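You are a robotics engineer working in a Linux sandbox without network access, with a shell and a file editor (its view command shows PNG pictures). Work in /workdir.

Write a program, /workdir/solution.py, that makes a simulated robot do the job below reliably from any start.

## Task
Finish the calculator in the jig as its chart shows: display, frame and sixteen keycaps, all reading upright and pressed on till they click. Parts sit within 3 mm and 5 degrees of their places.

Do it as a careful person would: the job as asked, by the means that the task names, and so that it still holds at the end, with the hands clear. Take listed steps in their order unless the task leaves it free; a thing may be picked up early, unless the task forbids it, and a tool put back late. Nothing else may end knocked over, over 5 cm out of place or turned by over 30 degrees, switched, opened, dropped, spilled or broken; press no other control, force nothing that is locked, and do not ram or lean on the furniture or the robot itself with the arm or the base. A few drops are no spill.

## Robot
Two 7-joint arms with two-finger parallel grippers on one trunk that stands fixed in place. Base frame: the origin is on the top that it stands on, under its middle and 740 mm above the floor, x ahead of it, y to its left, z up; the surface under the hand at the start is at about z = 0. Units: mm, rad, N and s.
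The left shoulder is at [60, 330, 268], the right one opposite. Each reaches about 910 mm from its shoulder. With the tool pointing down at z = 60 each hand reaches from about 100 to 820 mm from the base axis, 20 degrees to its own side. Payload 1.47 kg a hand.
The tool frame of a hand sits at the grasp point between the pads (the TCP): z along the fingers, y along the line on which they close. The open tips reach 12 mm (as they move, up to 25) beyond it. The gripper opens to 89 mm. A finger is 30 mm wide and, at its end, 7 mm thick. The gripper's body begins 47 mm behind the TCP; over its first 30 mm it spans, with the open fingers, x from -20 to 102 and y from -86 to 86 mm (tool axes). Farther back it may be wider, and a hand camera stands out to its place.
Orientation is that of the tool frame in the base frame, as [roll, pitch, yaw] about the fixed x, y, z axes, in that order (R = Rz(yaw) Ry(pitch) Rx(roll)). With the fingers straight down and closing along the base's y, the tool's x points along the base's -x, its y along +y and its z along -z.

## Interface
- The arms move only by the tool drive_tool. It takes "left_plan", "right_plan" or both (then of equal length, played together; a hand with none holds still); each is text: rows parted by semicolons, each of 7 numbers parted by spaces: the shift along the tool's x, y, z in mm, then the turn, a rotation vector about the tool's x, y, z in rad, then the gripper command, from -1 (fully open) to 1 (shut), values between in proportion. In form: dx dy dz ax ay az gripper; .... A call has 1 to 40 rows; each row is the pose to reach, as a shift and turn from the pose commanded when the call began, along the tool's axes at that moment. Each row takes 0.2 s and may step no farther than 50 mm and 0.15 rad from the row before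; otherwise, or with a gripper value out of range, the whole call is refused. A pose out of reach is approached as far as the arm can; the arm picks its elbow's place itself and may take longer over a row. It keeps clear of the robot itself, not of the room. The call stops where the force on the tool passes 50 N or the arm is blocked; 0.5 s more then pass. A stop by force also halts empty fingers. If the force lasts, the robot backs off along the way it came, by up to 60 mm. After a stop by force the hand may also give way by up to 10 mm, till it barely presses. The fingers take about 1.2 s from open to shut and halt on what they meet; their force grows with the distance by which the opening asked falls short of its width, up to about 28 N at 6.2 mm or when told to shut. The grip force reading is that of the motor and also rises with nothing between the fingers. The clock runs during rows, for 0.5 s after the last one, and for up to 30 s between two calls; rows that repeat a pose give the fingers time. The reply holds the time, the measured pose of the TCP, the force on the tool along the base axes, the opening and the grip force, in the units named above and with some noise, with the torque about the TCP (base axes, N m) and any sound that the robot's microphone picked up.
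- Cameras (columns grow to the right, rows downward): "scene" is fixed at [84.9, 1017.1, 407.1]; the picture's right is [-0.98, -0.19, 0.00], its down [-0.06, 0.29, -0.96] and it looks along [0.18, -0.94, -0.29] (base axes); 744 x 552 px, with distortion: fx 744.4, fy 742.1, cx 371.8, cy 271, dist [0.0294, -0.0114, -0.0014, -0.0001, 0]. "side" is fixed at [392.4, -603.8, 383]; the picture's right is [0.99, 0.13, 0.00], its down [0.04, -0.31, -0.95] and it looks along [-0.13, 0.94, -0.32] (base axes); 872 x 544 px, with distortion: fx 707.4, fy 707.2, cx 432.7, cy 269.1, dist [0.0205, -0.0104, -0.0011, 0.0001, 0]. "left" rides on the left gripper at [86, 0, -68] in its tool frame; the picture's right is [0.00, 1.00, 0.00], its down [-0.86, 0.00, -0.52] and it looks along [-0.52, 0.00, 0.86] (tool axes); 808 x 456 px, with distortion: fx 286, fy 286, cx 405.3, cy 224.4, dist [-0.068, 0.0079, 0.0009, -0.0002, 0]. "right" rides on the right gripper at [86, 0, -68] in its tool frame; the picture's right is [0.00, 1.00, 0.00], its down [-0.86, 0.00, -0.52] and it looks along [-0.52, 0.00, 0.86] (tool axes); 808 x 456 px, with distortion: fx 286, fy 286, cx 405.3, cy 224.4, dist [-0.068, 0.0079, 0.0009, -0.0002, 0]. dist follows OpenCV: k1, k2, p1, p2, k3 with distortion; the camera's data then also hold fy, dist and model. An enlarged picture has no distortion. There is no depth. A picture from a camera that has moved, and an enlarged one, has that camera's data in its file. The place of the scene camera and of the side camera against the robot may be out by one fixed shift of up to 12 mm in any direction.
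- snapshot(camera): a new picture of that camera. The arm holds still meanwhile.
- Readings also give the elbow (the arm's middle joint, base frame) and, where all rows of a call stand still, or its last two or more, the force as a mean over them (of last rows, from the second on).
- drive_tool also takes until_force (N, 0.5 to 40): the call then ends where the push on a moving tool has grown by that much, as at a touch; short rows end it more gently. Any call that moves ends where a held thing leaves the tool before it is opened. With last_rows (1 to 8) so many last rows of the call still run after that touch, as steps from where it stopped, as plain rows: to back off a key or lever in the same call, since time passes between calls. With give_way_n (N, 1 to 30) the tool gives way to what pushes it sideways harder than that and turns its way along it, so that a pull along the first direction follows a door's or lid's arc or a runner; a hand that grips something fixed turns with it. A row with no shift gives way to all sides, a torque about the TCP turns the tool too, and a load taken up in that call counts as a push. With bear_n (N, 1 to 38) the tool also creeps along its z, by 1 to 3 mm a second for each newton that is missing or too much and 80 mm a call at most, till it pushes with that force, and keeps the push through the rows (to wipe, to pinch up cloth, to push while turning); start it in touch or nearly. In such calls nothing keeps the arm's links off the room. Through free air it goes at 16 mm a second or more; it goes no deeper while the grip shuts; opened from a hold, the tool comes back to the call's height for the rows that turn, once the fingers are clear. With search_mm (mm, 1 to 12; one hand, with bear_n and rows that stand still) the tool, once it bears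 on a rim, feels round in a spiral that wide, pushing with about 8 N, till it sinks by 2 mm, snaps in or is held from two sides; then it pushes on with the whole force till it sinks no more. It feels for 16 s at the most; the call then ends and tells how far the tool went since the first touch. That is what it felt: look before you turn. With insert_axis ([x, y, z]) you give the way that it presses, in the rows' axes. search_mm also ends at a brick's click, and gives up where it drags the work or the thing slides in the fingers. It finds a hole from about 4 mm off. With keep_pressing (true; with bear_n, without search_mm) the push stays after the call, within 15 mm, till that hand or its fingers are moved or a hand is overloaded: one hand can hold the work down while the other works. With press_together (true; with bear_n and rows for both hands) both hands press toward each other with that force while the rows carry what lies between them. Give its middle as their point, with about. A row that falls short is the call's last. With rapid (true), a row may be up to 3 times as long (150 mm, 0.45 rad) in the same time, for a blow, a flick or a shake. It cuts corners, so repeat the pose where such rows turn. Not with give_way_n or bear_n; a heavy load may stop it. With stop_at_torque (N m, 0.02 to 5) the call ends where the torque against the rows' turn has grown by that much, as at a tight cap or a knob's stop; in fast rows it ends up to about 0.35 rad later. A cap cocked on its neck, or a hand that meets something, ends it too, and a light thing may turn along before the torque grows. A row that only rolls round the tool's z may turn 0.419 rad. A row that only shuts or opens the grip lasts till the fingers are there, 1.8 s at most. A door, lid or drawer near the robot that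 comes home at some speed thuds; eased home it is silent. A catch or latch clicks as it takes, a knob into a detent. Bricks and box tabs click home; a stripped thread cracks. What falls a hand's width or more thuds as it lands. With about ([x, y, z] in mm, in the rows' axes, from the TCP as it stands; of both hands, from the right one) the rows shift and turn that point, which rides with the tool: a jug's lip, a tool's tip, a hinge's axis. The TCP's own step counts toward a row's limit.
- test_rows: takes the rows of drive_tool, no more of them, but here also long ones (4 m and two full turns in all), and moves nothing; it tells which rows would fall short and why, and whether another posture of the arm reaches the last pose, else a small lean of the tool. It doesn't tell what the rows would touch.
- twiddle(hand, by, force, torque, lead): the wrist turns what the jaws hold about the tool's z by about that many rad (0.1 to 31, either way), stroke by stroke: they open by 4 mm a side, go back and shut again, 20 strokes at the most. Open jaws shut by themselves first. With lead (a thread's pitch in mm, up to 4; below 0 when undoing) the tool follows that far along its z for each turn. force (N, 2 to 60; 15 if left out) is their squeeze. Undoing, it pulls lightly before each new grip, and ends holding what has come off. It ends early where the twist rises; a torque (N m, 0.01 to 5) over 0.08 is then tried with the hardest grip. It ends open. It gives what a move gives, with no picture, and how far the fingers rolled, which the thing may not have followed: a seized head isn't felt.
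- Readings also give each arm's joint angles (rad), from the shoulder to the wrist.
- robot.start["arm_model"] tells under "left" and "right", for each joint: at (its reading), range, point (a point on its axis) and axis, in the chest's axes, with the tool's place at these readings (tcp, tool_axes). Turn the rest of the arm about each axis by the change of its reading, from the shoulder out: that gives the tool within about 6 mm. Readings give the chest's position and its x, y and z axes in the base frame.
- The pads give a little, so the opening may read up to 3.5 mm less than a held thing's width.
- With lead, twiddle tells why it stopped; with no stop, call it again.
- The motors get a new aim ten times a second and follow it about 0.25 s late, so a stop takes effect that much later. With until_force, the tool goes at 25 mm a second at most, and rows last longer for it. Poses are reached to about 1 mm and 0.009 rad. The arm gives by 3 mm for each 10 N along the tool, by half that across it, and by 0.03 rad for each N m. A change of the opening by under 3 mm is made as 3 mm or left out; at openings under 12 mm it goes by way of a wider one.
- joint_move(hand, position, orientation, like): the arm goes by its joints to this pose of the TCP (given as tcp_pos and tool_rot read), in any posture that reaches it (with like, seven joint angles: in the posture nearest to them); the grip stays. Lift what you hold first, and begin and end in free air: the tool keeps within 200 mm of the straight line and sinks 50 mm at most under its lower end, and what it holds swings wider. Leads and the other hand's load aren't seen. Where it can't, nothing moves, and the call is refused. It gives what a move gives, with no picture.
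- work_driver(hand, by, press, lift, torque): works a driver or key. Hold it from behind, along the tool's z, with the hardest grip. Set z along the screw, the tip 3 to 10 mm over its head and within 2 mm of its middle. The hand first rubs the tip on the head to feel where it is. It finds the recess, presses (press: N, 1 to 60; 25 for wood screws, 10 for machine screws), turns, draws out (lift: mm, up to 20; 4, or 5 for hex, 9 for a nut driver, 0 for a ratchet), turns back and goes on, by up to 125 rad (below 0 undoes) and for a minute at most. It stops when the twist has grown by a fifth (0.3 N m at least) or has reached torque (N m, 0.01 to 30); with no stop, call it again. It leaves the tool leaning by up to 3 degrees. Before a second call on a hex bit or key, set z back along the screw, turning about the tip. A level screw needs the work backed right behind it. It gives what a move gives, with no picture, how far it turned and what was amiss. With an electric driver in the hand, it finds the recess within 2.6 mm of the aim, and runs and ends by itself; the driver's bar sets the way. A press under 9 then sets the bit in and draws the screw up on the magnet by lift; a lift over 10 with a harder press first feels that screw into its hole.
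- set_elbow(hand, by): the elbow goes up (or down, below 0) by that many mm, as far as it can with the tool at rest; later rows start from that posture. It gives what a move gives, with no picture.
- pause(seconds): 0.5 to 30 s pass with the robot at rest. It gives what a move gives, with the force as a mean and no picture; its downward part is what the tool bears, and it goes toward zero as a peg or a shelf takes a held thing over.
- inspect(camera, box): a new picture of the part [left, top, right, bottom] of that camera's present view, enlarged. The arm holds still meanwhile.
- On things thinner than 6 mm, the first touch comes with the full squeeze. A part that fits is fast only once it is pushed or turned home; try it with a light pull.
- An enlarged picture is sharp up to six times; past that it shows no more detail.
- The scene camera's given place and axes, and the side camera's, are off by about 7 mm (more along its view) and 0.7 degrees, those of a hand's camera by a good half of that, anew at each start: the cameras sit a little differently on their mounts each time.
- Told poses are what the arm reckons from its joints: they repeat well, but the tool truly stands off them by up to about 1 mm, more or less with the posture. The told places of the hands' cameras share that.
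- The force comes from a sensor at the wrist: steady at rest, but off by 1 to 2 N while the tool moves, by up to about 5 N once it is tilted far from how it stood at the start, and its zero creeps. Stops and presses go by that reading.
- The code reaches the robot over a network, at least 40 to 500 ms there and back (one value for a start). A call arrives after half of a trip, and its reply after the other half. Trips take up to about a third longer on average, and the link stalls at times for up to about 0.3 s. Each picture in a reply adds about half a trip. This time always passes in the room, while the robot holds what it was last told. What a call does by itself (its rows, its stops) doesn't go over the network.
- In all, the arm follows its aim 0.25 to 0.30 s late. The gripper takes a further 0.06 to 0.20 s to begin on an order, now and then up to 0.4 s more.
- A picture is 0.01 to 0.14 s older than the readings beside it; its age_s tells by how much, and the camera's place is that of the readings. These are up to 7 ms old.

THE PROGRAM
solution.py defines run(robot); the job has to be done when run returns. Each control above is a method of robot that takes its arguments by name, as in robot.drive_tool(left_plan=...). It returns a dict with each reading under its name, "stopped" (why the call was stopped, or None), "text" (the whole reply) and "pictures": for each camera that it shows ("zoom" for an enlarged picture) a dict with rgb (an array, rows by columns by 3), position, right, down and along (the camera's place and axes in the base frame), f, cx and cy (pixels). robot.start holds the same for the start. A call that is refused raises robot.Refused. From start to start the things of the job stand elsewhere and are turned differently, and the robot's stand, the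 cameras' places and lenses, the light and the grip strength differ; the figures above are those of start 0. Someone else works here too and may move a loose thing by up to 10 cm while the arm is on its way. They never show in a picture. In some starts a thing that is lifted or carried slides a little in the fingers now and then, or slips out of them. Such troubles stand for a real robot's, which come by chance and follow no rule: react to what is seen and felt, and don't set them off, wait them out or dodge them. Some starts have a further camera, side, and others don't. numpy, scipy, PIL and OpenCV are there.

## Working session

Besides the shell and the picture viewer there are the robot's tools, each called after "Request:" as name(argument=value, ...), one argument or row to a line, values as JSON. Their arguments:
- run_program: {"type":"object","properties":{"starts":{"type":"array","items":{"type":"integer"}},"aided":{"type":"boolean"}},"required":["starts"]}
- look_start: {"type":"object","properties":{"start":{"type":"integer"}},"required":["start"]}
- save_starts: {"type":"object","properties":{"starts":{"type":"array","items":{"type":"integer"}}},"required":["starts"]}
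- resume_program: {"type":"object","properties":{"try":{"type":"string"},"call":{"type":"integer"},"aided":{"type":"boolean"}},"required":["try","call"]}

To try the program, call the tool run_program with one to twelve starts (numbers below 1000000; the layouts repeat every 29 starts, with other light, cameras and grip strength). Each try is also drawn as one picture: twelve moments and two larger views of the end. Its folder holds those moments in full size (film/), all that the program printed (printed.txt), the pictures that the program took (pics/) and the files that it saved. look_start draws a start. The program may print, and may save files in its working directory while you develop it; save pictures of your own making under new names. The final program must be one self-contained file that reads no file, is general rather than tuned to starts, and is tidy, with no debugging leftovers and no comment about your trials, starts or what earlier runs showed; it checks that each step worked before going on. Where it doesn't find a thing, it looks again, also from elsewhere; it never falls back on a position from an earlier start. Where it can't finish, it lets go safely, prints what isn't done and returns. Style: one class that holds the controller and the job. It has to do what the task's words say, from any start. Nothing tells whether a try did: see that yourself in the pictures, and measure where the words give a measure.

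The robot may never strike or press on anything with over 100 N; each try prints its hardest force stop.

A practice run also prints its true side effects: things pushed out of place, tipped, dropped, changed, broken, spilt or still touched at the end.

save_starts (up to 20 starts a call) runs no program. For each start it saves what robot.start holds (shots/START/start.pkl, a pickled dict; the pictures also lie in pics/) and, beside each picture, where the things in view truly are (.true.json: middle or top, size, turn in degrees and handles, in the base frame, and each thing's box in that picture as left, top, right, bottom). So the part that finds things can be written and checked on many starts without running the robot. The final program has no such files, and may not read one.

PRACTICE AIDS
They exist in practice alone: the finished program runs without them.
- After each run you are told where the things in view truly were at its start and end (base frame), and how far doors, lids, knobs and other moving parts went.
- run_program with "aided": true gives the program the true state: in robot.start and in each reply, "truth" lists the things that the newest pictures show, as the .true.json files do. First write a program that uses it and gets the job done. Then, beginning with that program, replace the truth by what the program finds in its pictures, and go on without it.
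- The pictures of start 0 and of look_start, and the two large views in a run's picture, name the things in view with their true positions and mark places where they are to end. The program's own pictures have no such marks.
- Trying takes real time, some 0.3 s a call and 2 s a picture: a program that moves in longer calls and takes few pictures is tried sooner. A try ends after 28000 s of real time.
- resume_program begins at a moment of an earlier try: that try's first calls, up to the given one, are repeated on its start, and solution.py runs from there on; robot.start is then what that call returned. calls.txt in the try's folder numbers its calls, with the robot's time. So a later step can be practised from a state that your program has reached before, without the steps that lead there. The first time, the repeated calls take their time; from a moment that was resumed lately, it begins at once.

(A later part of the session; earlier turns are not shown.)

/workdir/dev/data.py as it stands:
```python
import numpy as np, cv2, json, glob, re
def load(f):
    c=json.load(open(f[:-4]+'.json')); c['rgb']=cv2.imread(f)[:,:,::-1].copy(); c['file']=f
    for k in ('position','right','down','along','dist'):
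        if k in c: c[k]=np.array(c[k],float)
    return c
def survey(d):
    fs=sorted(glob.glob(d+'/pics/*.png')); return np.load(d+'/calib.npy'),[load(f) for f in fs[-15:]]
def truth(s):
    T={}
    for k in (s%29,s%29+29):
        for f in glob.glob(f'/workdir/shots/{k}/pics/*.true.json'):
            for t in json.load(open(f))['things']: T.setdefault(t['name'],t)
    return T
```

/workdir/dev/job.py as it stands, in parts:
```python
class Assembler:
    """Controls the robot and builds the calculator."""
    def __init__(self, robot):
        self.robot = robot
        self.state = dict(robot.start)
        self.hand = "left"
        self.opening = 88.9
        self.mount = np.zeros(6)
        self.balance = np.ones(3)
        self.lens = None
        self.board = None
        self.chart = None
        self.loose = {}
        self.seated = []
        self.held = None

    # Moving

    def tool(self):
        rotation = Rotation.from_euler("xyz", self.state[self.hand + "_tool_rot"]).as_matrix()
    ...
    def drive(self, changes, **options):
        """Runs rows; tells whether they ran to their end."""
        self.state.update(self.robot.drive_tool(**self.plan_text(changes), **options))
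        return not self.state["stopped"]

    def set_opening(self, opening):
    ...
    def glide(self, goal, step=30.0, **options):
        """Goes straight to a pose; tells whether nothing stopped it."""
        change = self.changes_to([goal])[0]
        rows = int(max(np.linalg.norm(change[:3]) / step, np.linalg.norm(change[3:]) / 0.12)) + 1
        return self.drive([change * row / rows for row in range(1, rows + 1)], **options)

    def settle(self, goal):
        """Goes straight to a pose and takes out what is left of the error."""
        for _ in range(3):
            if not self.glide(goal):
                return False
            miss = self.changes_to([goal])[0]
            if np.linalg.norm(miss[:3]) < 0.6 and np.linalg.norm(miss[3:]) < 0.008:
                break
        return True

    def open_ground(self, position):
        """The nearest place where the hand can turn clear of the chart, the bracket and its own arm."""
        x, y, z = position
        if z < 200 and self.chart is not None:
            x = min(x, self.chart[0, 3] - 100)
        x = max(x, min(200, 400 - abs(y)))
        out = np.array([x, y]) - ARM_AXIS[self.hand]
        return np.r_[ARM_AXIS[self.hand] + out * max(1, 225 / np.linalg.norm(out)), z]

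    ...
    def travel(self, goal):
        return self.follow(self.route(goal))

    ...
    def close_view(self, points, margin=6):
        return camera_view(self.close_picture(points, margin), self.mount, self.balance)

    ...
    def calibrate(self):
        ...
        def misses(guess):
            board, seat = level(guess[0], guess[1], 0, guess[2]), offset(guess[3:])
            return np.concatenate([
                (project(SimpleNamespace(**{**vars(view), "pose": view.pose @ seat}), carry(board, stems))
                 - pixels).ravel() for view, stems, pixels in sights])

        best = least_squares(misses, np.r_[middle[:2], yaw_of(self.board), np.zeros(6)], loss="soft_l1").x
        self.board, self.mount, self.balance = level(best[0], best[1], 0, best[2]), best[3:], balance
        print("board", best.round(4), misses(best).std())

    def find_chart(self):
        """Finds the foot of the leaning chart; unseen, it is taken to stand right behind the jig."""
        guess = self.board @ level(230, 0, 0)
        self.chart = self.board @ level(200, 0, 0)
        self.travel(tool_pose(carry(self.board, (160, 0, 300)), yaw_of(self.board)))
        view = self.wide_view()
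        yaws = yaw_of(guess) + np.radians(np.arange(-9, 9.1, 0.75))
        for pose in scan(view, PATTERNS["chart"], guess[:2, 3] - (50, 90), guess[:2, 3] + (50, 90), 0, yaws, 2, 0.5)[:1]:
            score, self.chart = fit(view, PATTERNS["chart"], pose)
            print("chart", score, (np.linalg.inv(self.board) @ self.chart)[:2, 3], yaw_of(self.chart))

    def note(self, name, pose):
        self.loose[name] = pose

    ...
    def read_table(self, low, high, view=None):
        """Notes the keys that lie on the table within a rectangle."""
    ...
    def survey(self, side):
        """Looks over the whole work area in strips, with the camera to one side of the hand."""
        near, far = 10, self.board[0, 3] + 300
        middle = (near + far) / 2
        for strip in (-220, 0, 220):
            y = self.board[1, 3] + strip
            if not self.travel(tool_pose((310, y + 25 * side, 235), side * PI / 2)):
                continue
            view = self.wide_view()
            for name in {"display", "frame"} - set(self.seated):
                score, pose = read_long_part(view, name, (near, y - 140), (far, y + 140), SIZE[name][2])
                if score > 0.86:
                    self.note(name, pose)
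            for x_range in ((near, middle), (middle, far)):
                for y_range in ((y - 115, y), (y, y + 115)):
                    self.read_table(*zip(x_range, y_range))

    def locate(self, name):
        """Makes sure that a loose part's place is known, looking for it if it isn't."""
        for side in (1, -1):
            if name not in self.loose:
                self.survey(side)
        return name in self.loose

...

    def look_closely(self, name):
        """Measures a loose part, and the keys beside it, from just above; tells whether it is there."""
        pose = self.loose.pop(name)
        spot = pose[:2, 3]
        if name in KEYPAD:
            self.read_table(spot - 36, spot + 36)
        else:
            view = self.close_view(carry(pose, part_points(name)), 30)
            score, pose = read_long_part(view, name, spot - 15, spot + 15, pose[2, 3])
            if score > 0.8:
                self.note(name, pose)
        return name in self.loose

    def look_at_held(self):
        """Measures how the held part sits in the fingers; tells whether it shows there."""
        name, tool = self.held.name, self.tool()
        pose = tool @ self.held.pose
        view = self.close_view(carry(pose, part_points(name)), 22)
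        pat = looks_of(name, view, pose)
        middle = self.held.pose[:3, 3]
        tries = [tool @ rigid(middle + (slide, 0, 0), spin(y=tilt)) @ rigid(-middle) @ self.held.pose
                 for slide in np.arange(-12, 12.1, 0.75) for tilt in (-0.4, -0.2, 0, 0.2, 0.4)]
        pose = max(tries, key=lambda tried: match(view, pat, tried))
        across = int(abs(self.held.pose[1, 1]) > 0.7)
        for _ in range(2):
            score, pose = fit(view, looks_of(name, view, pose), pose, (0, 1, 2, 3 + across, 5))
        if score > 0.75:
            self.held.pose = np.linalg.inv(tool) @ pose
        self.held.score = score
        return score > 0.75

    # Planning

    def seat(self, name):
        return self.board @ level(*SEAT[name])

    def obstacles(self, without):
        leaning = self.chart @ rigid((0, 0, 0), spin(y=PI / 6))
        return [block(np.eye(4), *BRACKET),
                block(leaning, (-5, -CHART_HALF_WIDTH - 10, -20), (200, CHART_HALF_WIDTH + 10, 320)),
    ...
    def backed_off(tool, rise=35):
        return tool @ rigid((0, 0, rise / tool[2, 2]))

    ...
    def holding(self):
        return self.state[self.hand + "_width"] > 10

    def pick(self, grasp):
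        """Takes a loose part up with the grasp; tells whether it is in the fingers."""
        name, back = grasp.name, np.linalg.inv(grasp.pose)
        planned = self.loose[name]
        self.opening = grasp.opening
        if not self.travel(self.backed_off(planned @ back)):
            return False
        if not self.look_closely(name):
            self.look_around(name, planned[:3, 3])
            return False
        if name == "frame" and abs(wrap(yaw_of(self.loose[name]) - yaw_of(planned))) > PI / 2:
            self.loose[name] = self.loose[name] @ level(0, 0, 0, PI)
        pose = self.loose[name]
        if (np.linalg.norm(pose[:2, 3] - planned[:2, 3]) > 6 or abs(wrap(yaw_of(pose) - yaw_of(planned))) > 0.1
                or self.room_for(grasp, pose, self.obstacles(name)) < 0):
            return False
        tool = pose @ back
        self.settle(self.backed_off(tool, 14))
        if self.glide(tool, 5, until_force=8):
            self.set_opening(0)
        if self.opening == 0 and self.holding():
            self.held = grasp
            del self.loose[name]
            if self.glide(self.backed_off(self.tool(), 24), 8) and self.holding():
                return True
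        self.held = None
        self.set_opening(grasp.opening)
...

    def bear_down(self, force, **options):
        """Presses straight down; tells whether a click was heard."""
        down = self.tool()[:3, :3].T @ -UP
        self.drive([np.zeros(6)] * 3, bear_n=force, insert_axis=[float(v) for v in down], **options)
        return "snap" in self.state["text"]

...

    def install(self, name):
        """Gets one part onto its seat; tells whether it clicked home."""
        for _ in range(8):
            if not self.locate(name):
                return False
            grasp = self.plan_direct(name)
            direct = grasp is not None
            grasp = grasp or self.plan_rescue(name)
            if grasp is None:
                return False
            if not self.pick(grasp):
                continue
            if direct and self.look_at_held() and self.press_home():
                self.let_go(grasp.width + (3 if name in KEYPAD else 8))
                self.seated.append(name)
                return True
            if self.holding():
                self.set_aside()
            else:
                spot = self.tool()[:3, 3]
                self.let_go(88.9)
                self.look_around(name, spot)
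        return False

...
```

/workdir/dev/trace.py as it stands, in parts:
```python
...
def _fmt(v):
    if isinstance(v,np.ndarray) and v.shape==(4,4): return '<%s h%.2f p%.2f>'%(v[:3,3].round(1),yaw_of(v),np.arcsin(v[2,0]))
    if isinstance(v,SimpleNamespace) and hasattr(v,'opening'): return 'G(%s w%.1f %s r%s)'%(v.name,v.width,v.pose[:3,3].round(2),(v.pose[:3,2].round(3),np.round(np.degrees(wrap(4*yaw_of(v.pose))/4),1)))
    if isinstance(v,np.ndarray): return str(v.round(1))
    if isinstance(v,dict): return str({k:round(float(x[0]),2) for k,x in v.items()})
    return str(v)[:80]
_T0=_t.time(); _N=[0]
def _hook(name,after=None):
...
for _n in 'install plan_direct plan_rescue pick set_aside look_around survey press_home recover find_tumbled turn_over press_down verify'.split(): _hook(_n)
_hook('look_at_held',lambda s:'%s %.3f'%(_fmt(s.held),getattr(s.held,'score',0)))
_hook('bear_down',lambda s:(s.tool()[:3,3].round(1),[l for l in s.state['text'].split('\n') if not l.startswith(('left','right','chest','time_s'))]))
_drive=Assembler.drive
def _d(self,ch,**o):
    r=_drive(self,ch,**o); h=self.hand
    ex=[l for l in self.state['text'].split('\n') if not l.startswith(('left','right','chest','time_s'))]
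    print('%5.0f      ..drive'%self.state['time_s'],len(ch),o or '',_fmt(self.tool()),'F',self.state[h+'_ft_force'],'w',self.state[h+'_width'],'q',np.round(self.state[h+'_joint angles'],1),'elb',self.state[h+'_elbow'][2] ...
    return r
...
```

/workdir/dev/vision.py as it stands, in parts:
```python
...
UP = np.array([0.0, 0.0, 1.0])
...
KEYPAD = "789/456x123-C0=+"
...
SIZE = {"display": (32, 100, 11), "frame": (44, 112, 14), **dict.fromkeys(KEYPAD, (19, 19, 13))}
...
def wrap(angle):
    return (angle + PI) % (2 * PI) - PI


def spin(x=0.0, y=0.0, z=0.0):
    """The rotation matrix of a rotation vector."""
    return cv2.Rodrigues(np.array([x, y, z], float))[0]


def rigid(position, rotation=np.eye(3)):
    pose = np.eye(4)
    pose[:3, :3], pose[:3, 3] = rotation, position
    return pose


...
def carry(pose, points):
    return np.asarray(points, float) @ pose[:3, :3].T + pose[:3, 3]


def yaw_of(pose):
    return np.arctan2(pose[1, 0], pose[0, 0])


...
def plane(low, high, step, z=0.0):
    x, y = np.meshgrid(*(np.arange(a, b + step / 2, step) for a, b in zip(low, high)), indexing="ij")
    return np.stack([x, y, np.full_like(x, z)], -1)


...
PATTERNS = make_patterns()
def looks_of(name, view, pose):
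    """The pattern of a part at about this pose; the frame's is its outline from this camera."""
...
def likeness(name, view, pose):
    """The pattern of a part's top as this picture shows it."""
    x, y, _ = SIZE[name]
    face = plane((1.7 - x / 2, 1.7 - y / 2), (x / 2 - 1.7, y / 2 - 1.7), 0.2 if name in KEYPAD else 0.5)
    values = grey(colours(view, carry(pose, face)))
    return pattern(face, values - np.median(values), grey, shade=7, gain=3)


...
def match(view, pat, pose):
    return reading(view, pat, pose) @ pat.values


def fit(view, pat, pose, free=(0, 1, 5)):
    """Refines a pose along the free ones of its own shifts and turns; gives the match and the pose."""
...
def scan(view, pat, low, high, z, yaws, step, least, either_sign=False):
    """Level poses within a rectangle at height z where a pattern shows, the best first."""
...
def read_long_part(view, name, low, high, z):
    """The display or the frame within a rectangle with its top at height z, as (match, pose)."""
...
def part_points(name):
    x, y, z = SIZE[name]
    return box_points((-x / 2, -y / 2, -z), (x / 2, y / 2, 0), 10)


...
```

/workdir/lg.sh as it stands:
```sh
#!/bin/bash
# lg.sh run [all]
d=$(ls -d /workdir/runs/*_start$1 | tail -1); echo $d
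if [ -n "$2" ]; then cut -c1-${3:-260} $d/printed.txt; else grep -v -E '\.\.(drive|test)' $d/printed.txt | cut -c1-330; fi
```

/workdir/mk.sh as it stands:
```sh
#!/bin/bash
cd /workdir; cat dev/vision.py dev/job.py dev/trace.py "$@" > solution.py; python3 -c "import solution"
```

```bash
cd /workdir; python3 - <<'E'
s=open('dev/job.py').read()
def swap(start,end,new):
    global s
    a=s.index(start); b=s.index(end,a)
    s=s[:a]+new+s[b:]
s=s.replace('''        self.held = None

    # Moving''','''        self.held = None
        self.clicked = False
        self.surveys = 0

    # Moving''')
s=s.replace('''**options))
        return not self.state["stopped"]''','''**options))
        self.clicked |= "snap" in self.state["text"]
        return not self.state["stopped"]''')
swap("    def settle(","    def open_ground",'''    def raise_elbow(self):
        if abs(self.state[self.hand + "_joint angles"][2]) > 0.45:
            self.state.update(self.robot.set_elbow(hand=self.hand, by=300))

''')
s=s.replace('''        print("board", best.round(4), misses(best).std())\n''','')
swap("        for pose in scan(view, PATTERNS[\"chart\"]","    def note",'''        for pose in scan(view, PATTERNS["chart"], guess[:2, 3] - (40, 90), guess[:2, 3] + (30, 90), 0, yaws, 2, 0.65)[:1]:
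            self.chart = fit(view, PATTERNS["chart"], pose)[1]

''')
s=s.replace('''        near, far = 10, self.board[0, 3] + 300
''','''        self.surveys += 1
        near, far = 10, self.board[0, 3] + 300
''').replace('''            if name not in self.loose:
                self.survey(side)''','''            if name not in self.loose and self.surveys < 3:
                self.survey(side)''')
swap("    def look_closely","    # Planning",'''    def look_closely(self, name):
        """Measures a loose part, and the keys beside it, from just above; gives the view."""
        pose = self.loose.pop(name)
        spot = pose[:2, 3]
        if name in KEYPAD:
            view = self.close_view(plane(spot - 40, spot + 40, 10, 13))
            self.read_table(spot - 32, spot + 32, view)
        else:
            view = self.close_view(carry(pose, part_points(name)), 30)
            score, pose = read_long_part(view, name, spot - 15, spot + 15, pose[2, 3])
            if score > 0.8:
                self.note(name, pose)
        return view

    def look_at_held(self):
        """Measures how the held part sits in the fingers; tells whether it shows there."""
        grasp, tool = self.held, self.tool()
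        pose = tool @ grasp.pose
        view = self.close_view(carry(pose, part_points(grasp.name)), 22)
        middle, across = grasp.pose[:3, 3], int(abs(grasp.pose[1, 1]) > 0.7)
        pat = grasp.looks or looks_of(grasp.name, view, pose)
        for depths, tilts in (((0,), (0,)), ((-4, 0, 4, 8), np.arange(-0.6, 0.61, 0.15))):
            tries = [tool @ rigid(middle + (slide, 0, depth), spin(y=tilt)) @ rigid(-middle) @ grasp.pose
                     for slide in np.arange(-12, 12.1, 0.75) for depth in depths for tilt in tilts]
            pose = max(tries, key=lambda tried: match(view, pat, tried))
            for _ in range(2):
                score, pose = fit(view, grasp.looks or looks_of(grasp.name, view, pose), pose, (0, 1, 2, 3 + across, 5))
            grasp.score = score
            if score > 0.82:
                grasp.pose = np.linalg.inv(tool) @ pose
                return True
        return False

''')
s=s.replace('''        if not self.look_closely(name):
''','''        view = self.look_closely(name)
        if name not in self.loose:
''').replace('''        self.settle(self.backed_off(tool, 14))
''','''        grasp.looks = None if name == "frame" else likeness(name, view, pose)
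        self.glide(self.backed_off(tool, 14))
''')
swap("    def bear_down","    def install",'''    def push(self):
        return self.state[self.hand + "_ft_force"][2]

    def bear_down(self, force, idle, **options):
        """Presses straight down, then takes the push off again."""
        down = self.tool()[:3, :3].T @ -UP
        self.drive([np.zeros(6)] * 3, bear_n=force, insert_axis=[float(v) for v in down], **options)
        if self.push() - idle > 2:
            self.glide(rigid(0.3 * (self.push() - idle) * UP) @ self.tool())

    def press_home(self):
        """Carries the held part to its seat and presses it on; tells whether it clicked."""
        grasp, seat = self.held, self.seat(self.held.name)
        rim = 11 if grasp.name == "frame" else 6
        self.clicked = False
        if not self.travel(rigid(28 * UP) @ seat @ np.linalg.inv(grasp.pose)):
            return False
        for search in (3, 4):
            if not (self.holding() and self.look_at_held()):
                return False
            tool = seat @ np.linalg.inv(grasp.pose)
            if not self.glide(rigid((rim + 3) * UP) @ tool, 10):
                return False
            idle = self.push()
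            self.bear_down(12, idle)
            if not self.clicked and self.tool()[2, 3] - tool[2, 3] > 3.3:
                self.bear_down(12, idle, search_mm=search)
            if not self.clicked and np.linalg.norm(self.tool()[:3, 3] - tool[:3, 3]) < 3.3:
                self.bear_down(28, idle)
            if self.clicked:
                return True
            self.glide(rigid(28 * UP) @ tool, 8)
        return False

''')
s=s.replace('''        for _ in range(8):
            if not self.locate(name):
                return False
''','''        for _ in range(5):
            if not self.locate(name):
                return False
            self.raise_elbow()
''')
open('dev/job.py','w').write(s)

t=open('dev/trace.py').read()
t=t.replace("_hook('look_at_held',lambda s:'%s %.3f'%(_fmt(s.held),getattr(s.held,'score',0)))","""_NAMES=dict(zip(KEYPAD,'seven eight nine divide four five six times one two three minus clear zero equals plus'.split()),display='display module',frame='display frame')
_TR=[None]
_cp=Assembler.close_picture
def _cpp(self,*a,**k):
    rob=self.robot
    class P:
        def inspect(s,**k): o=rob.inspect(**k); _TR[0]=o.get('truth'); return o
    self.robot=P()
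    try: return _cp(self,*a,**k)
    finally: self.robot=rob
Assembler.close_picture=_cpp
def _true(s):
    if not _TR[0] or not s.held: return ''
    for t in _TR[0]:
        if t['name'].startswith(_NAMES[s.held.name]):
            c=carry(np.linalg.inv(s.tool()),t['centre']); e=carry(s.held.pose,(0,0,-SIZE[s.held.name][2]/2))
            return 'true %s err %s %s'%(c.round(1),(e-c).round(1),{k:v for k,v in t.items() if k not in ('name','centre','box','size','yaw','handles','top')} or '')
    return ''
_hook('look_at_held',lambda s:'%s %.3f %s'%(_fmt(s.held),getattr(s.held,'score',0),_true(s)))
_hook('calibrate',lambda s:(s.board[:2,3].round(2),round(yaw_of(s.board),4),s.mount.round(3)))
_hook('find_chart',lambda s:((np.linalg.inv(s.board)@s.chart)[:2,3].round(1),round(yaw_of(s.chart),3)))""")
t=t.replace("_hook('bear_down',lambda s:(s.tool()[:3,3].round(1),[l for l in s.state['text'].split('\\n') if not l.startswith(('left','right','chest','time_s'))]))","_hook('bear_down',lambda s:(s.tool()[:3,3].round(1),s.clicked))")
t=t.replace("    r=_drive(self,ch,**o); h=self.hand\n","    if _t.time()-_T0>1100: raise SystemError('dev time limit')\n    r=_drive(self,ch,**o); h=self.hand\n")
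t=t.replace("    print('%5.0f      ..drive'","    if self.state['stopped']: print('%5.0f      STOPPED'%self.state['time_s'],_fmt(self.tool()),self.state['stopped'][:110])\n    print('%5.0f      ..drive'")
t=t.replace("    return str(v)[:80]","    if isinstance(v,float): return '%.1f'%v\n    return str(v)[:80]").replace("(v.pose[:3,2].round(3),np.round(np.degrees(wrap(4*yaw_of(v.pose))/4),1))","'%.2f/%.1f'%(v.pose[0,2],np.degrees(wrap(4*yaw_of(v.pose))/4))")
open('dev/trace.py','w').write(t)
E
./mk.sh; python3 dev/t_survey.py 0 3 2>&1 | cut -c1-200
```

```text
Traceback (most recent call last):
  File "/workdir/dev/t_survey.py", line 10, in <module>
    v=camera_view(p,x[3:]); cy=v.pose[1,3]
TypeError: camera_view() missing 1 required positional argument: 'balance'
```

```bash
cd /workdir; sed -i 's/camera_view(p,x\[3:\])/camera_view(p,x[3:],1)/' dev/t_survey.py; python3 dev/t_survey.py 0 3 2>&1 | cut -c1-200
```

```text
0 t 28.9 missing [] min score 0.98 [('d', np.float64(0.98), 477, 355), ('d', np.float64(0.77), 245, 189), ('f', np.float64(0.4), 427, 192), ('d', np.float64(0.79), 429, -139), ('f', np.float64(0.8), 4
    display 0.98 [ 0.1 -0.4] -0.3
    frame 0.8 [ 0.1 -0.7] 0.4
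3 t 27.4 missing [] min score 0.98 [('d', np.float64(0.99), 446, 637), ('d', np.float64(0.75), 282, 526), ('f', np.float64(0.69), 492, 360), ('d', np.float64(0.79), 428, 162), ('f', np.float64(0.89), 
    display 0.99 [ 0.3 -0.2] -0.0
    frame 0.89 [ 0.4 -0.1] 179.7
```

Request:
run_program(
  starts=[0,1],
  aided=true,
)

```text
start 0: the program ran to its end; ended at 132 s after 84 calls; force stops 0; side effects: none; picture: runs/014_start0/film.png
truly, at the start (base frame, mm): display module middle [477.0, 355.0, 6.0], turned 62.0 degrees; display frame middle [477.0, -14.0, 7.0], turned -87.0 degrees; seven keycap middle [138.0, 227.0, 7.0], turned 8.0 degrees; eight keycap middle [138.0, 79.0, 7.0], turned 131.0 degrees; nine keycap middle [205.0, 371.0, 7.0], turned -93.0 degrees; divide keycap middle [189.0, 203.0, 7.0], turned -43.0 degrees; four keycap middle [136.0, 267.0, 7.0], turned -174.0 degrees; five keycap middle [403.0, 302.0, 7.0], turned -178.0 degrees; six keycap middle [290.0, 355.0, 7.0], turned 154.0 degrees; times keycap middle [505.0, 181.0, 7.0], turned 163.0 degrees; one keycap middle [243.0, 16.0, 7.0], turned -77.0 degrees; two keycap middle [313.0, 285.0, 7.0], turned -30.0 degrees; three keycap middle [187.0, 287.0, 7.0], turned -32.0 degrees; minus keycap middle [337.0, 39.0, 7.0], turned 155.0 degrees; clear keycap middle [301.0, -43.0, 7.0], turned 42.0 degrees; zero keycap middle [334.0, 325.0, 7.0], turned -80.0 degrees
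truly, at the end (base frame, mm): display module middle [440.0, 405.0, 6.0], turned 67.0 degrees; display frame middle [477.0, -14.0, 7.0], turned -87.0 degrees; seven keycap middle [138.0, 227.0, 7.0], turned 8.0 degrees; eight keycap middle [138.0, 79.0, 7.0], turned 131.0 degrees; nine keycap middle [205.0, 371.0, 7.0], turned -93.0 degrees; divide keycap middle [189.0, 203.0, 7.0], turned -43.0 degrees; four keycap middle [136.0, 267.0, 7.0], turned -174.0 degrees; five keycap middle [403.0, 302.0, 7.0], turned -178.0 degrees; six keycap middle [290.0, 355.0, 7.0], turned 154.0 degrees; times keycap middle [505.0, 181.0, 7.0], turned 163.0 degrees; one keycap middle [243.0, 16.0, 7.0], turned -77.0 degrees; two keycap middle [313.0, 285.0, 7.0], turned -30.0 degrees; three keycap middle [187.0, 287.0, 7.0], turned -32.0 degrees; minus keycap middle [337.0, 39.0, 7.0], turned 155.0 degrees; clear keycap middle [301.0, -43.0, 7.0], turned 42.0 degrees; zero keycap middle [334.0, 325.0, 7.0], turned -80.0 degrees
1.16 p0.00> F [0.0, 0.3, 0.0] w 42.9 q [-0.3  0.1  0.1  2.6 -0.   0.5  1. ] elb 552.0 
  104      ..drive 3  <[440.1 404.1  62.4] h1.16 p0.01> F [0.2, 0.1, -0.1] w 42.9 q [-0.3  0.   0.1  2.5 -0.   0.6  1. ] elb 559.1 
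  104   99 set_aside -> None 
  104  100 plan_direct display -> G(display w32.0 [-0.   -0.   17.05] r-0.00/-0.0) 
  105      ..drive 2  <[440.1 404.1  63.2] h1.15 p-0.01> F [0.1, 0.1, 0.0] w 42.9 q [-0.3  0.   0.1  2.5  0.   0.6  1. ] elb 559.0 
  108      ..drive 6  <[439.6 434.8 220.2] h1.57 p0.01> F [0.1, 0.0, -0.2] w 42.9 q [-0.3 -0.2  0.1  2.3  0.   1.1  1.3] elb 564.9 
  108  106 look_around display [440.  404.4  11. ] -> None 
  108  106 pick G(display w32.0 [-0.   -0.   17.05] r-0.00/-0.0) -> False 
  108  106 plan_direct display -> G(display w32.0 [-0.   -0.   17.05] r-0.00/-0.0) 
  112      ..drive 6  <[439.9 403.4  63.3] h1.17 p0.00> F [-0.1, 0.3, 0.1] w 42.9 q [-0.3  0.   0.1  2.5 -0.   0.6  1. ] elb 559.1 
  114      ..drive 6  <[440.1 434.7 220.2] h1.57 p0.00> F [0.2, 0.2, -0.2] w 42.9 q [-0.3 -0.2  0.   2.3  0.   1.1  1.3] elb 565.2 
  114  113 look_around display [439.8 404.3  11. ] -> None 
  114  113 pick G(display w32.0 [-0.   -0.   17.05] r-0.00/-0.0) -> False 
  114  114 plan_direct display -> G(display w32.0 [-0.   -0.   17.05] r-0.00/-0.0) 
  118      ..drive 6  <[439.7 403.4  62.7] h1.16 p0.00> F [0.2, 0.1, 0.1] w 42.9 q [-0.2  0.   0.1  2.5 -0.   0.6  1. ] elb 559.1 
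  121      ..drive 6  <[438.9 435.3 220. ] h1.57 p-0.00> F [0.3, 0.2, 0.0] w 42.9 q [-0.3 -0.2  0.   2.3  0.   1.1  1.3] elb 564.8 
  121  121 look_around display [440.  404.2  11. ] -> None 
  121  121 pick G(display w32.0 [-0.   -0.   17.05] r-0.00/-0.0) -> False 
  121  121 plan_direct display -> G(display w32.0 [-0.   -0.   17.05] r-0.00/-0.0) 
  125      ..drive 6  <[441.3 404.   62.8] h1.16 p0.00> F [0.2, 0.2, 0.0] w 42.9 q [-0.2  0.   0.   2.5 -0.   0.6  1. ] elb 559.1 
  127      ..drive 6  <[440.1 434.2 219.9] h1.57 p0.00> F [0.1, 0.3, 0.0] w 42.9 q [-0.3 -0.2  0.   2.3  0.   1.1  1.3] elb 565.0 
  127  128 look_around display [439.8 404.   11. ] -> None 
  127  128 pick G(display w32.0 [-0.   -0.   17.05] r-0.00/-0.0) -> False 
  127  128 install display -> False 
Stopped: the display could not be fitted
  132      ..drive 9  <[328.1 168.8 200.4] h1.57 p0.00> F [0.0, 0.2, 0.0] w 42.9 q [-0.  -0.6  0.5  2.6  0.3  1.1  1.8] elb 538.0 
Not fitted: ['display', 'frame', '7', '8', '9', '/', '4', '5', '6', 'x', '1', '2', '3', '-', 'C', '0', '=', '+']

start 1: the program crashed; ended at 630 s after 409 calls; force stops 1, the hardest at 50 N; side effects: ck equals is still touched; picture: runs/014_start1/film.png
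truly, at the start (base frame, mm): display module middle [363.0, 606.0, 6.0], turned -99.0 degrees; display frame middle [347.0, 334.0, 7.0], turned 166.0 degrees; seven keycap middle [194.0, 579.0, 7.0], turned -4.0 degrees; eight keycap middle [285.0, 231.0, 7.0], turned -153.0 degrees; nine keycap middle [236.0, 285.0, 7.0], turned 95.0 degrees; divide keycap middle [446.0, 307.0, 7.0], turned 139.0 degrees; four keycap middle [203.0, 475.0, 7.0], turned -73.0 degrees; five keycap middle [287.0, 696.0, 7.0], turned -88.0 degrees; six keycap middle [205.0, 345.0, 7.0], turned -104.0 degrees; times keycap middle [400.0, 265.0, 7.0], turned -46.0 degrees; one keycap middle [185.0, 241.0, 7.0], turned -89.0 degrees; two keycap middle [482.0, 362.0, 7.0], turned 103.0 degrees; three keycap middle [89.0, 647.0, 7.0], turned -174.0 degrees; minus keycap middle [438.0, 352.0, 7.0], turned 121.0 degrees; clear keycap middle [308.0, 272.0, 7.0], turned -88.0 degrees; zero keycap middle [469.0, 577.0, 7.0], turned 81.0 degrees
truly, at the end (base frame, mm): display module middle [408.0, 470.0, 27.0], turned -90.0 degrees; display frame middle [408.0, 470.0, 28.0], turned 90.0 degrees; seven keycap middle [352.0, 512.0, 32.0], turned -90.0 degrees; eight keycap middle [352.0, 484.0, 32.0], turned -90.0 degrees; nine keycap middle [352.0, 456.0, 32.0], turned -89.0 degrees; divide keycap middle [352.0, 428.0, 32.0], turned -90.0 degrees; four keycap middle [323.0, 512.0, 32.0], turned -89.0 degrees; five keycap middle [323.0, 484.0, 32.0], turned -90.0 degrees; six keycap middle [323.0, 456.0, 32.0], turned -90.0 degrees; times keycap middle [323.0, 428.0, 32.0], turned -91.0 degrees; one keycap middle [294.0, 512.0, 32.0], turned -90.0 degrees; two keycap middle [294.0, 484.0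, 32.0], turned -90.0 degrees; three keycap middle [294.0, 456.0, 32.0], turned -90.0 degrees; minus keycap middle [294.0, 428.0, 32.0], turned -90.0 degrees; clear keycap middle [265.0, 512.0, 32.0], turned -91.0 degrees; zero keycap middle [265.0, 484.0, 32.0], turned -90.0 degrees
       ~~~~~~~~~~~^^^^^^^^^^^^^^^^^^
  File "solution.py", line 440, in follow
    if not self.drive(self.changes_to(leg + leg[-1:])):
           ~~~~~~~~~~^^^^^^^^^^^^^^^^^^^^^^^^^^^^^^^^^
  File "solution.py", line 952, in _d
    r=_drive(self,ch,**o); h=self.hand
  File "solution.py", line 427, in drive
    self.state.update(self.robot.drive_tool(**self.plan_text(changes), **options))
                      ~~~~~~~~~~~~~~~~~~~~~^^^^^^^^^^^^^^^^^^^^^^^^^^^^^^^^^^^^^^
           ~~~~~~~~~~~~^^
Refused: row 17 steps farther than a row can; nothing moved

Traceback (most recent call last):
  File "solution.py", line 971, in run
    try: _run(robot)
         ~~~~^^^^^^^
  File "solution.py", line 904, in run
    Assembler(robot).run()
    ~~~~~~~~~~~~~~~~~~~~^^
  File "solution.py", line 895, in run
    self.build()
    ~~~~~~~~~~^^
  File "solution.py", line 891, in build
    self.install(key)
    ~~~~~~~~~~~~^^^^^
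  File "solution.py", line 922, in g
    r=f(self,*a,**k)
  File "solution.py", line 873, in install
    self.set_aside()
    ~~~~~~~~~~~~~~^^
  File "solution.py", line 922, in g
    r=f(self,*a,**k)
  File "solution.py", line 811, in set_aside
    if self.travel(self.backed_off(tool, 24)) and self.glide(rigid(6 * UP) @ tool):
       ~~~~~~~~~~~^^^^^^^^^^^^^^^^^^^^^^^^^^^
  File "solution.py", line 496, in travel
    return self.follow(self.route(goal))
           ~~~~~~~~~~~^^^^^^^^^^^^^^^^^^
  File "solution.py", line 440, in follow
    if not self.drive(self.changes_to(leg + leg[-1:])):
           ~~~~~~~~~~^^^^^^^^^^^^^^^^^^^^^^^^^^^^^^^^^
  File "solution.py", line 952, in _d
    r=_drive(self,ch,**o); h=self.hand
  File "solution.py", line 427, in drive
    self.state.update(self.robot.drive_tool(**self.plan_text(changes), **options))
                      ~~~~~~~~~~~~~~~~~~~~~^^^^^^^^^^^^^^^^^^^^^^^^^^^^^^^^^^^^^^
Refused: row 17 steps farther than a row can; nothing moved
```

```bash
cd /workdir; ./lg.sh 0 | head -24 | cut -c1-220; ./lg.sh 1 | grep -v -E 'plan_direct|press_home -> True|install . -> True|pick .*True' | cut -c1-200 | head -110
```

```text
/workdir/runs/014_start0
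   36   25 calibrate -> None (array([308.52, 169.45]), np.float64(0.0007), array([-0.008, -1.225,  5.694,  0.002,  0.001, -0.006]))
   43   29 find_chart -> None (array([231.6,  11.3]), np.float64(-0.016))
   71   78 survey -1 -> None 
   71   78 plan_direct display -> G(display w32.0 [-0.   -0.   17.05] r-0.00/-0.0) 
   92   87 pick G(display w32.0 [-0.   -0.   17.05] r-0.00/-0.0) -> True 
   92   94 look_at_held -> False G(display w32.0 [-0.   -0.   17.05] r-0.00/-0.0) 0.487 true [ 0.5 -0.7 22.1] err [-0.5  0.7  0.5] {'tilt': 0, 'foot_top_z': [24.0, 35.0]}
  102      STOPPED <[440.3 404.   32.8] h1.16 p0.00> stopped in row 3 (left hand): the force on the tool changed by as much as was asked; the commanded pose now li
  104   99 set_aside -> None 
  104  100 plan_direct display -> G(display w32.0 [-0.   -0.   17.05] r-0.00/-0.0) 
  108  106 look_around display [440.  404.4  11. ] -> None 
  108  106 pick G(display w32.0 [-0.   -0.   17.05] r-0.00/-0.0) -> False 
  108  106 plan_direct display -> G(display w32.0 [-0.   -0.   17.05] r-0.00/-0.0) 
  114  113 look_around display [439.8 404.3  11. ] -> None 
  114  113 pick G(display w32.0 [-0.   -0.   17.05] r-0.00/-0.0) -> False 
  114  114 plan_direct display -> G(display w32.0 [-0.   -0.   17.05] r-0.00/-0.0) 
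  121  121 look_around display [440.  404.2  11. ] -> None 
  121  121 pick G(display w32.0 [-0.   -0.   17.05] r-0.00/-0.0) -> False 
  121  121 plan_direct display -> G(display w32.0 [-0.   -0.   17.05] r-0.00/-0.0) 
  127  128 look_around display [439.8 404.   11. ] -> None 
  127  128 pick G(display w32.0 [-0.   -0.   17.05] r-0.00/-0.0) -> False 
  127  128 install display -> False 
Stopped: the display could not be fitted
Not fitted: ['display', 'frame', '7', '8', '9', '/', '4', '5', '6', 'x', '1', '2', '3', '-', 'C', '0', '=', '+']
/workdir/runs/014_start1
   40   23 calibrate -> None (array([308.35, 469.77]), np.float64(-0.0004), array([-2.972,  3.513,  2.414, -0.011,  0.002, -0.007]))
   46   27 find_chart -> None (array([223. ,  10.6]), np.float64(-0.001))
   79   72 survey -1 -> None 
  106   82 look_at_held -> True G(display w32.0 [ 0.04  0.41 17.13] r0.00/0.1) 0.978 true [ 0.2  0.1 22.6] err [-0.2  0.3  0. ] {'tilt': 0, 'foot_top_z': [24.0, 35.0]}
  109   86 look_at_held -> True G(display w32.0 [ 0.25 -0.05 16.97] r0.00/0.0) 0.973 true [ 0.5  0.  22.7] err [-0.3 -0.1 -0.2] {'tilt': 1, 'foot_top_z': [48.0, 60.0]}
  114   88 bear_down 12 -0.2 -> None (array([408.1, 470.3,  49.4]), True)
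  117   90 install display -> True 
  130  100 look_at_held -> True G(frame w44.0 [ 1.    0.14 15.93] r-0.00/-0.0) 0.951 true [ 1.3  0.6 23. ] err [-0.3 -0.4 -0.1] {'tilt': 0, 'foot_top_z': [24.0, 38.0]}
  135  103 look_at_held -> True G(frame w44.0 [ 1.36  0.17 15.48] r-0.01/-0.0) 0.885 true [ 1.6  0.1 23.2] err [-0.2  0.1 -0.7] {'tilt': 0, 'foot_top_z': [49.0, 63.0]}
  140  106 bear_down 12 -0.2 -> None (array([408.6, 470.8,  52.6]), False)
  143  107 bear_down 28 -0.2 -> None (array([407.6, 470.7,  51.3]), True)
  146  108 install frame -> True 
  159  116 look_at_held -> True G(7 w19.0 [-0.64  0.22 17.85] r0.00/0.6) 0.977 true [-0.8 -0.  24.5] err [ 0.1  0.2 -0.1] {'tilt': 1, 'foot_top_z': [24.0, 37.0]}
  164  119 look_at_held -> True G(7 w19.0 [-0.62  0.07 18.24] r-0.01/0.8) 0.973 true [-0.8 -0.5 25.3] err [ 0.2  0.6 -0.6] {'tilt': 1, 'foot_top_z': [53.0, 66.0]}
  168  121 bear_down 12 0.0 -> None (array([352.1, 510.7,  56.7]), True)
  185  130 look_at_held -> True G(8 w19.0 [-0.46  0.61 17.38] r0.00/0.2) 0.974 true [ 0.1 -0.1 23.9] err [-0.6  0.7 -0. ] {'tilt': 0, 'foot_top_z': [24.0, 37.0]}
  189  133 look_at_held -> True G(8 w19.0 [-1.16 -0.11 17.38] r0.00/0.5) 0.971 true [-0.8  0.4 24.3] err [-0.4 -0.5 -0.4] {'tilt': 0, 'foot_top_z': [53.0, 66.0]}
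  194  136 bear_down 12 0.6 -> None (array([352.5, 484.6,  55.9]), True)
  214  147 look_at_held -> True G(9 w19.0 [ 0.27 -0.21 17.17] r0.01/0.5) 0.975 true [-0.1  0.2 23.9] err [ 0.3 -0.4 -0.2] {'tilt': 0, 'foot_top_z': [24.0, 37.0]}
  223  152 look_at_held -> True G(9 w19.0 [-0.1  -0.2  17.18] r0.00/0.7) 0.979 true [ 0.5 -0.5 24. ] err [-0.6  0.3 -0.3] {'tilt': 1, 'foot_top_z': [53.0, 67.0]}
  227  155 bear_down 12 -0.2 -> None (array([351.4, 456.1,  55.2]), True)
  246  164 look_at_held -> True G(/ w19.0 [-0.27  0.17 18.09] r-0.00/0.3) 0.957 true [ 0.5  0.3 24.5] err [-0.8 -0.1  0.1] {'tilt': 0, 'foot_top_z': [23.0, 36.0]}
  252  167 look_at_held -> True G(/ w19.0 [-0.43  0.51 18.26] r0.00/0.2) 0.970 true [ 0.5  0.5 24.7] err [-0.9  0.   0.1] {'tilt': 0, 'foot_top_z': [54.0, 67.0]}
  257  169 bear_down 12 0.0 -> None (array([351.9, 428.5,  56.2]), True)
  272  177 look_at_held -> True G(4 w19.0 [ 0.18  0.24 17.25] r0.01/0.5) 0.971 true [ 0.7  0.3 23.5] err [-0.7 -0.   0.3] {'tilt': 0, 'foot_top_z': [24.0, 37.0]}
  275  179 look_at_held -> True G(4 w19.0 [-0.05  0.43 16.88] r0.01/0.5) 0.972 true [ 0.3  0.5 23.5] err [-0.4 -0.1 -0.1] {'tilt': 1, 'foot_top_z': [53.0, 67.0]}
  280  182 bear_down 12 -0.1 -> None (array([322.7, 512.6,  55.2]), True)
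  296  190 look_at_held -> True G(5 w19.0 [ 0.64 -0.08 17.73] r0.00/0.2) 0.979 true [ 1.4  0.5 24.9] err [-0.8 -0.6 -0.7] {'tilt': 0, 'foot_top_z': [24.0, 37.0]}
  300  192 look_at_held -> True G(5 w19.0 [ 0.98 -0.17 17.67] r0.00/0.1) 0.983 true [ 1.1 -0.2 24.6] err [-0.2  0.  -0.4] {'tilt': 0, 'foot_top_z': [54.0, 67.0]}
  304  194 bear_down 12 0.2 -> None (array([323.2, 483.2,  56.1]), True)
  328  207 pick G(6 w19.0 [-1.49 -0.   17.65] r-0.20/0.0) -> False 
  342  219 look_around 6 [204.1 344.5  13. ] -> None 
  342  219 pick G(6 w19.0 [-1.49 -0.   17.65] r-0.20/0.0) -> False 
  342  234 plan_rescue 6 -> G(6 w19.0 [-1.95 -0.   19.64] r-0.34/-0.0) 
  373      STOPPED <[339.7 322.2  30.7] h-1.00 p-0.35> stopped in row 4 (left hand): the force on the tool changed by as much as was asked; the commanded pose now li
  376  243 set_aside -> None 
  389  251 look_at_held -> True G(6 w19.0 [-0.4   0.07 17.32] r0.00/-0.4) 0.964 true [-0.9  0.1 24.2] err [ 0.5 -0.1 -0.4] {'tilt': 0, 'foot_top_z': [25.0, 38.0]}
  392  253 look_at_held -> True G(6 w19.0 [-0.18 -0.24 17.05] r0.00/-0.3) 0.967 true [-0.4 -0.4 23.8] err [ 0.2  0.2 -0.2] {'tilt': 1, 'foot_top_z': [52.0, 65.0]}
  396  255 bear_down 12 0.1 -> None (array([323.5, 455.4,  55.7]), True)
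  412  263 look_at_held -> True G(x w19.0 [ 0.33  0.39 16.99] r-0.00/-0.3) 0.953 true [ 0.  -0.2 24.2] err [ 0.3  0.6 -0.7] {'tilt': 0, 'foot_top_z': [24.0, 37.0]}
  416  266 look_at_held -> True G(x w19.0 [ 0.16 -0.39 16.89] r-0.00/-0.4) 0.965 true [ 0.2  0.  23.4] err [-0.1 -0.4 -0. ] {'tilt': 0, 'foot_top_z': [52.0, 65.0]}
  420  269 bear_down 12 0.0 -> None (array([323.4, 428.7,  55.4]), True)
  442  285 look_at_held -> True G(1 w19.0 [-1.1  -0.45 17.54] r-0.20/-0.0) 0.972 true [ 0.   0.2 23.6] err [ 0.2 -0.6  0.3] {'tilt': 0, 'foot_top_z': [24.0, 37.0]}
  447  290 look_at_held -> True G(1 w19.0 [-0.95 -0.09 17.19] r-0.20/0.0) 0.978 true [ 0.5 -0.5 23.4] err [-0.1  0.4  0.2] {'tilt': 0, 'foot_top_z': [52.0, 65.0]}
  452  293 bear_down 12 -0.1 -> None (array([294.1, 507.3,  55.1]), True)
  468  302 look_at_held -> True G(2 w19.0 [ 0.1   0.14 16.85] r0.00/0.1) 0.972 true [ 0.1  0.5 24.1] err [ 0.  -0.3 -0.8] {'tilt': 0, 'foot_top_z': [24.0, 37.0]}
  476  309 look_at_held -> True G(2 w19.0 [-0.81  0.05 17.05] r0.01/0.1) 0.976 true [-0.4 -0.4 24.2] err [-0.4  0.4 -0.6] {'tilt': 1, 'foot_top_z': [53.0, 66.0]}
  481  312 bear_down 12 0.0 -> None (array([293.8, 484.5,  55.2]), True)
  495  322 look_at_held -> True G(3 w19.0 [ 0.85  0.07 16.65] r-0.00/0.1) 0.979 true [ 0.9 -0.5 23.1] err [-0.   0.6  0.1] {'tilt': 0, 'foot_top_z': [24.0, 37.0]}
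  500  326 look_at_held -> True G(3 w19.0 [ 0.41  0.39 17.16] r-0.00/0.1) 0.978 true [ 0.8 -0.2 24.1] err [-0.4  0.6 -0.4] {'tilt': 0, 'foot_top_z': [52.0, 65.0]}
  504  329 bear_down 12 -0.3 -> None (array([293.8, 455.8,  55.5]), True)
  523  339 look_at_held -> True G(- w19.0 [-0.07  0.1  17.63] r-0.00/0.1) 0.950 true [-0.4 -0.1 24.7] err [ 0.4  0.2 -0.6] {'tilt': 0, 'foot_top_z': [24.0, 37.0]}
  531  345 look_at_held -> True G(- w19.0 [-1.58  0.72 18.26] r0.02/-0.1) 0.961 true [-0.1  0.8 24.1] err [-1.6 -0.1  0.7] {'tilt': 0, 'foot_top_z': [53.0, 66.0]}
  536  348 bear_down 12 0.3 -> None (array([294.1, 428.5,  55.9]), True)
  554  359 look_at_held -> True G(C w19.0 [-1.04  0.01 16.94] r-0.00/-0.1) 0.982 true [-0.7  0.1 23.9] err [-0.4 -0.1 -0.5] {'tilt': 0, 'foot_top_z': [24.0, 38.0]}
  558  362 look_at_held -> True G(C w19.0 [-0.43  0.3  16.95] r0.00/-0.1) 0.982 true [-0.8  0.1 23.9] err [ 0.4  0.2 -0.5] {'tilt': 1, 'foot_top_z': [53.0, 66.0]}
  563  365 bear_down 12 -0.7 -> None (array([264.7, 510.6,  55.3]), True)
  583  377 look_at_held -> True G(0 w19.0 [ 1.06 -0.07 16.4 ] r-0.00/0.1) 0.973 true [ 1.1  0.4 23.3] err [-0.1 -0.5 -0.4] {'tilt': 0, 'foot_top_z': [24.0, 37.0]}
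  592  384 look_at_held -> True G(0 w19.0 [ 1.26 -0.24 16.49] r-0.00/0.2) 0.981 true [ 1.5 -0.  23.3] err [-0.2 -0.2 -0.3] {'tilt': 0, 'foot_top_z': [52.0, 65.0]}
  597  386 bear_down 12 -0.1 -> None (array([265.4, 485.6,  55.1]), True)
  619  398 look_at_held -> True G(= w19.0 [-1.21 -0.44 17.02] r-0.00/0.1) 0.980 
  624  403 look_at_held -> True G(= w19.0 [-6.25  0.81 23.  ] r-0.99/-2.2) 0.873 
  629      STOPPED <[268.  473.7  57. ] h1.45 p-1.08> stopped in row 12 (left hand): the force on the tool passed its limit at 50 N (the readings are from after the
  629  405 press_home -> False 
Traceback (most recent call last):
  File "solution.py", line 971, in run
    try: _run(robot)
         ~~~~^^^^^^^
  File "solution.py", line 904, in run
    Assembler(robot).run()
    ~~~~~~~~~~~~~~~~~~~~^^
  File "solution.py", line 895, in run
    self.build()
    ~~~~~~~~~~^^
  File "solution.py", line 891, in build
    self.install(key)
    ~~~~~~~~~~~~^^^^^
  File "solution.py", line 922, in g
    r=f(self,*a,**k)
  File "solution.py", line 873, in install
    self.set_aside()
    ~~~~~~~~~~~~~~^^
  File "solution.py", line 922, in g
    r=f(self,*a,**k)
  File "solution.py", line 811, in set_aside
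    if self.travel(self.backed_off(tool, 24)) and self.glide(rigid(6 * UP) @ tool):
       ~~~~~~~~~~~^^^^^^^^^^^^^^^^^^^^^^^^^^^
  File "solution.py", line 496, in travel
    return self.follow(self.route(goal))
           ~~~~~~~~~~~^^^^^^^^^^^^^^^^^^
  File "solution.py", line 440, in follow
    if not self.drive(self.changes_to(leg + leg[-1:])):
           ~~~~~~~~~~^^^^^^^^^^^^^^^^^^^^^^^^^^^^^^^^^
  File "solution.py", line 952, in _d
    r=_drive(self,ch,**o); h=self.hand
  File "solution.py", line 427, in drive
    self.state.update(self.robot.drive_tool(**self.plan_text(changes), **options))
                      ~~~~~~~~~~~~~~~~~~~~~^^^^^^^^^^^^^^^^^^^^^^^^^^^^^^^^^^^^^^
Refused: row 17 steps farther than a row can; nothing moved

Traceback (most recent call last):
```

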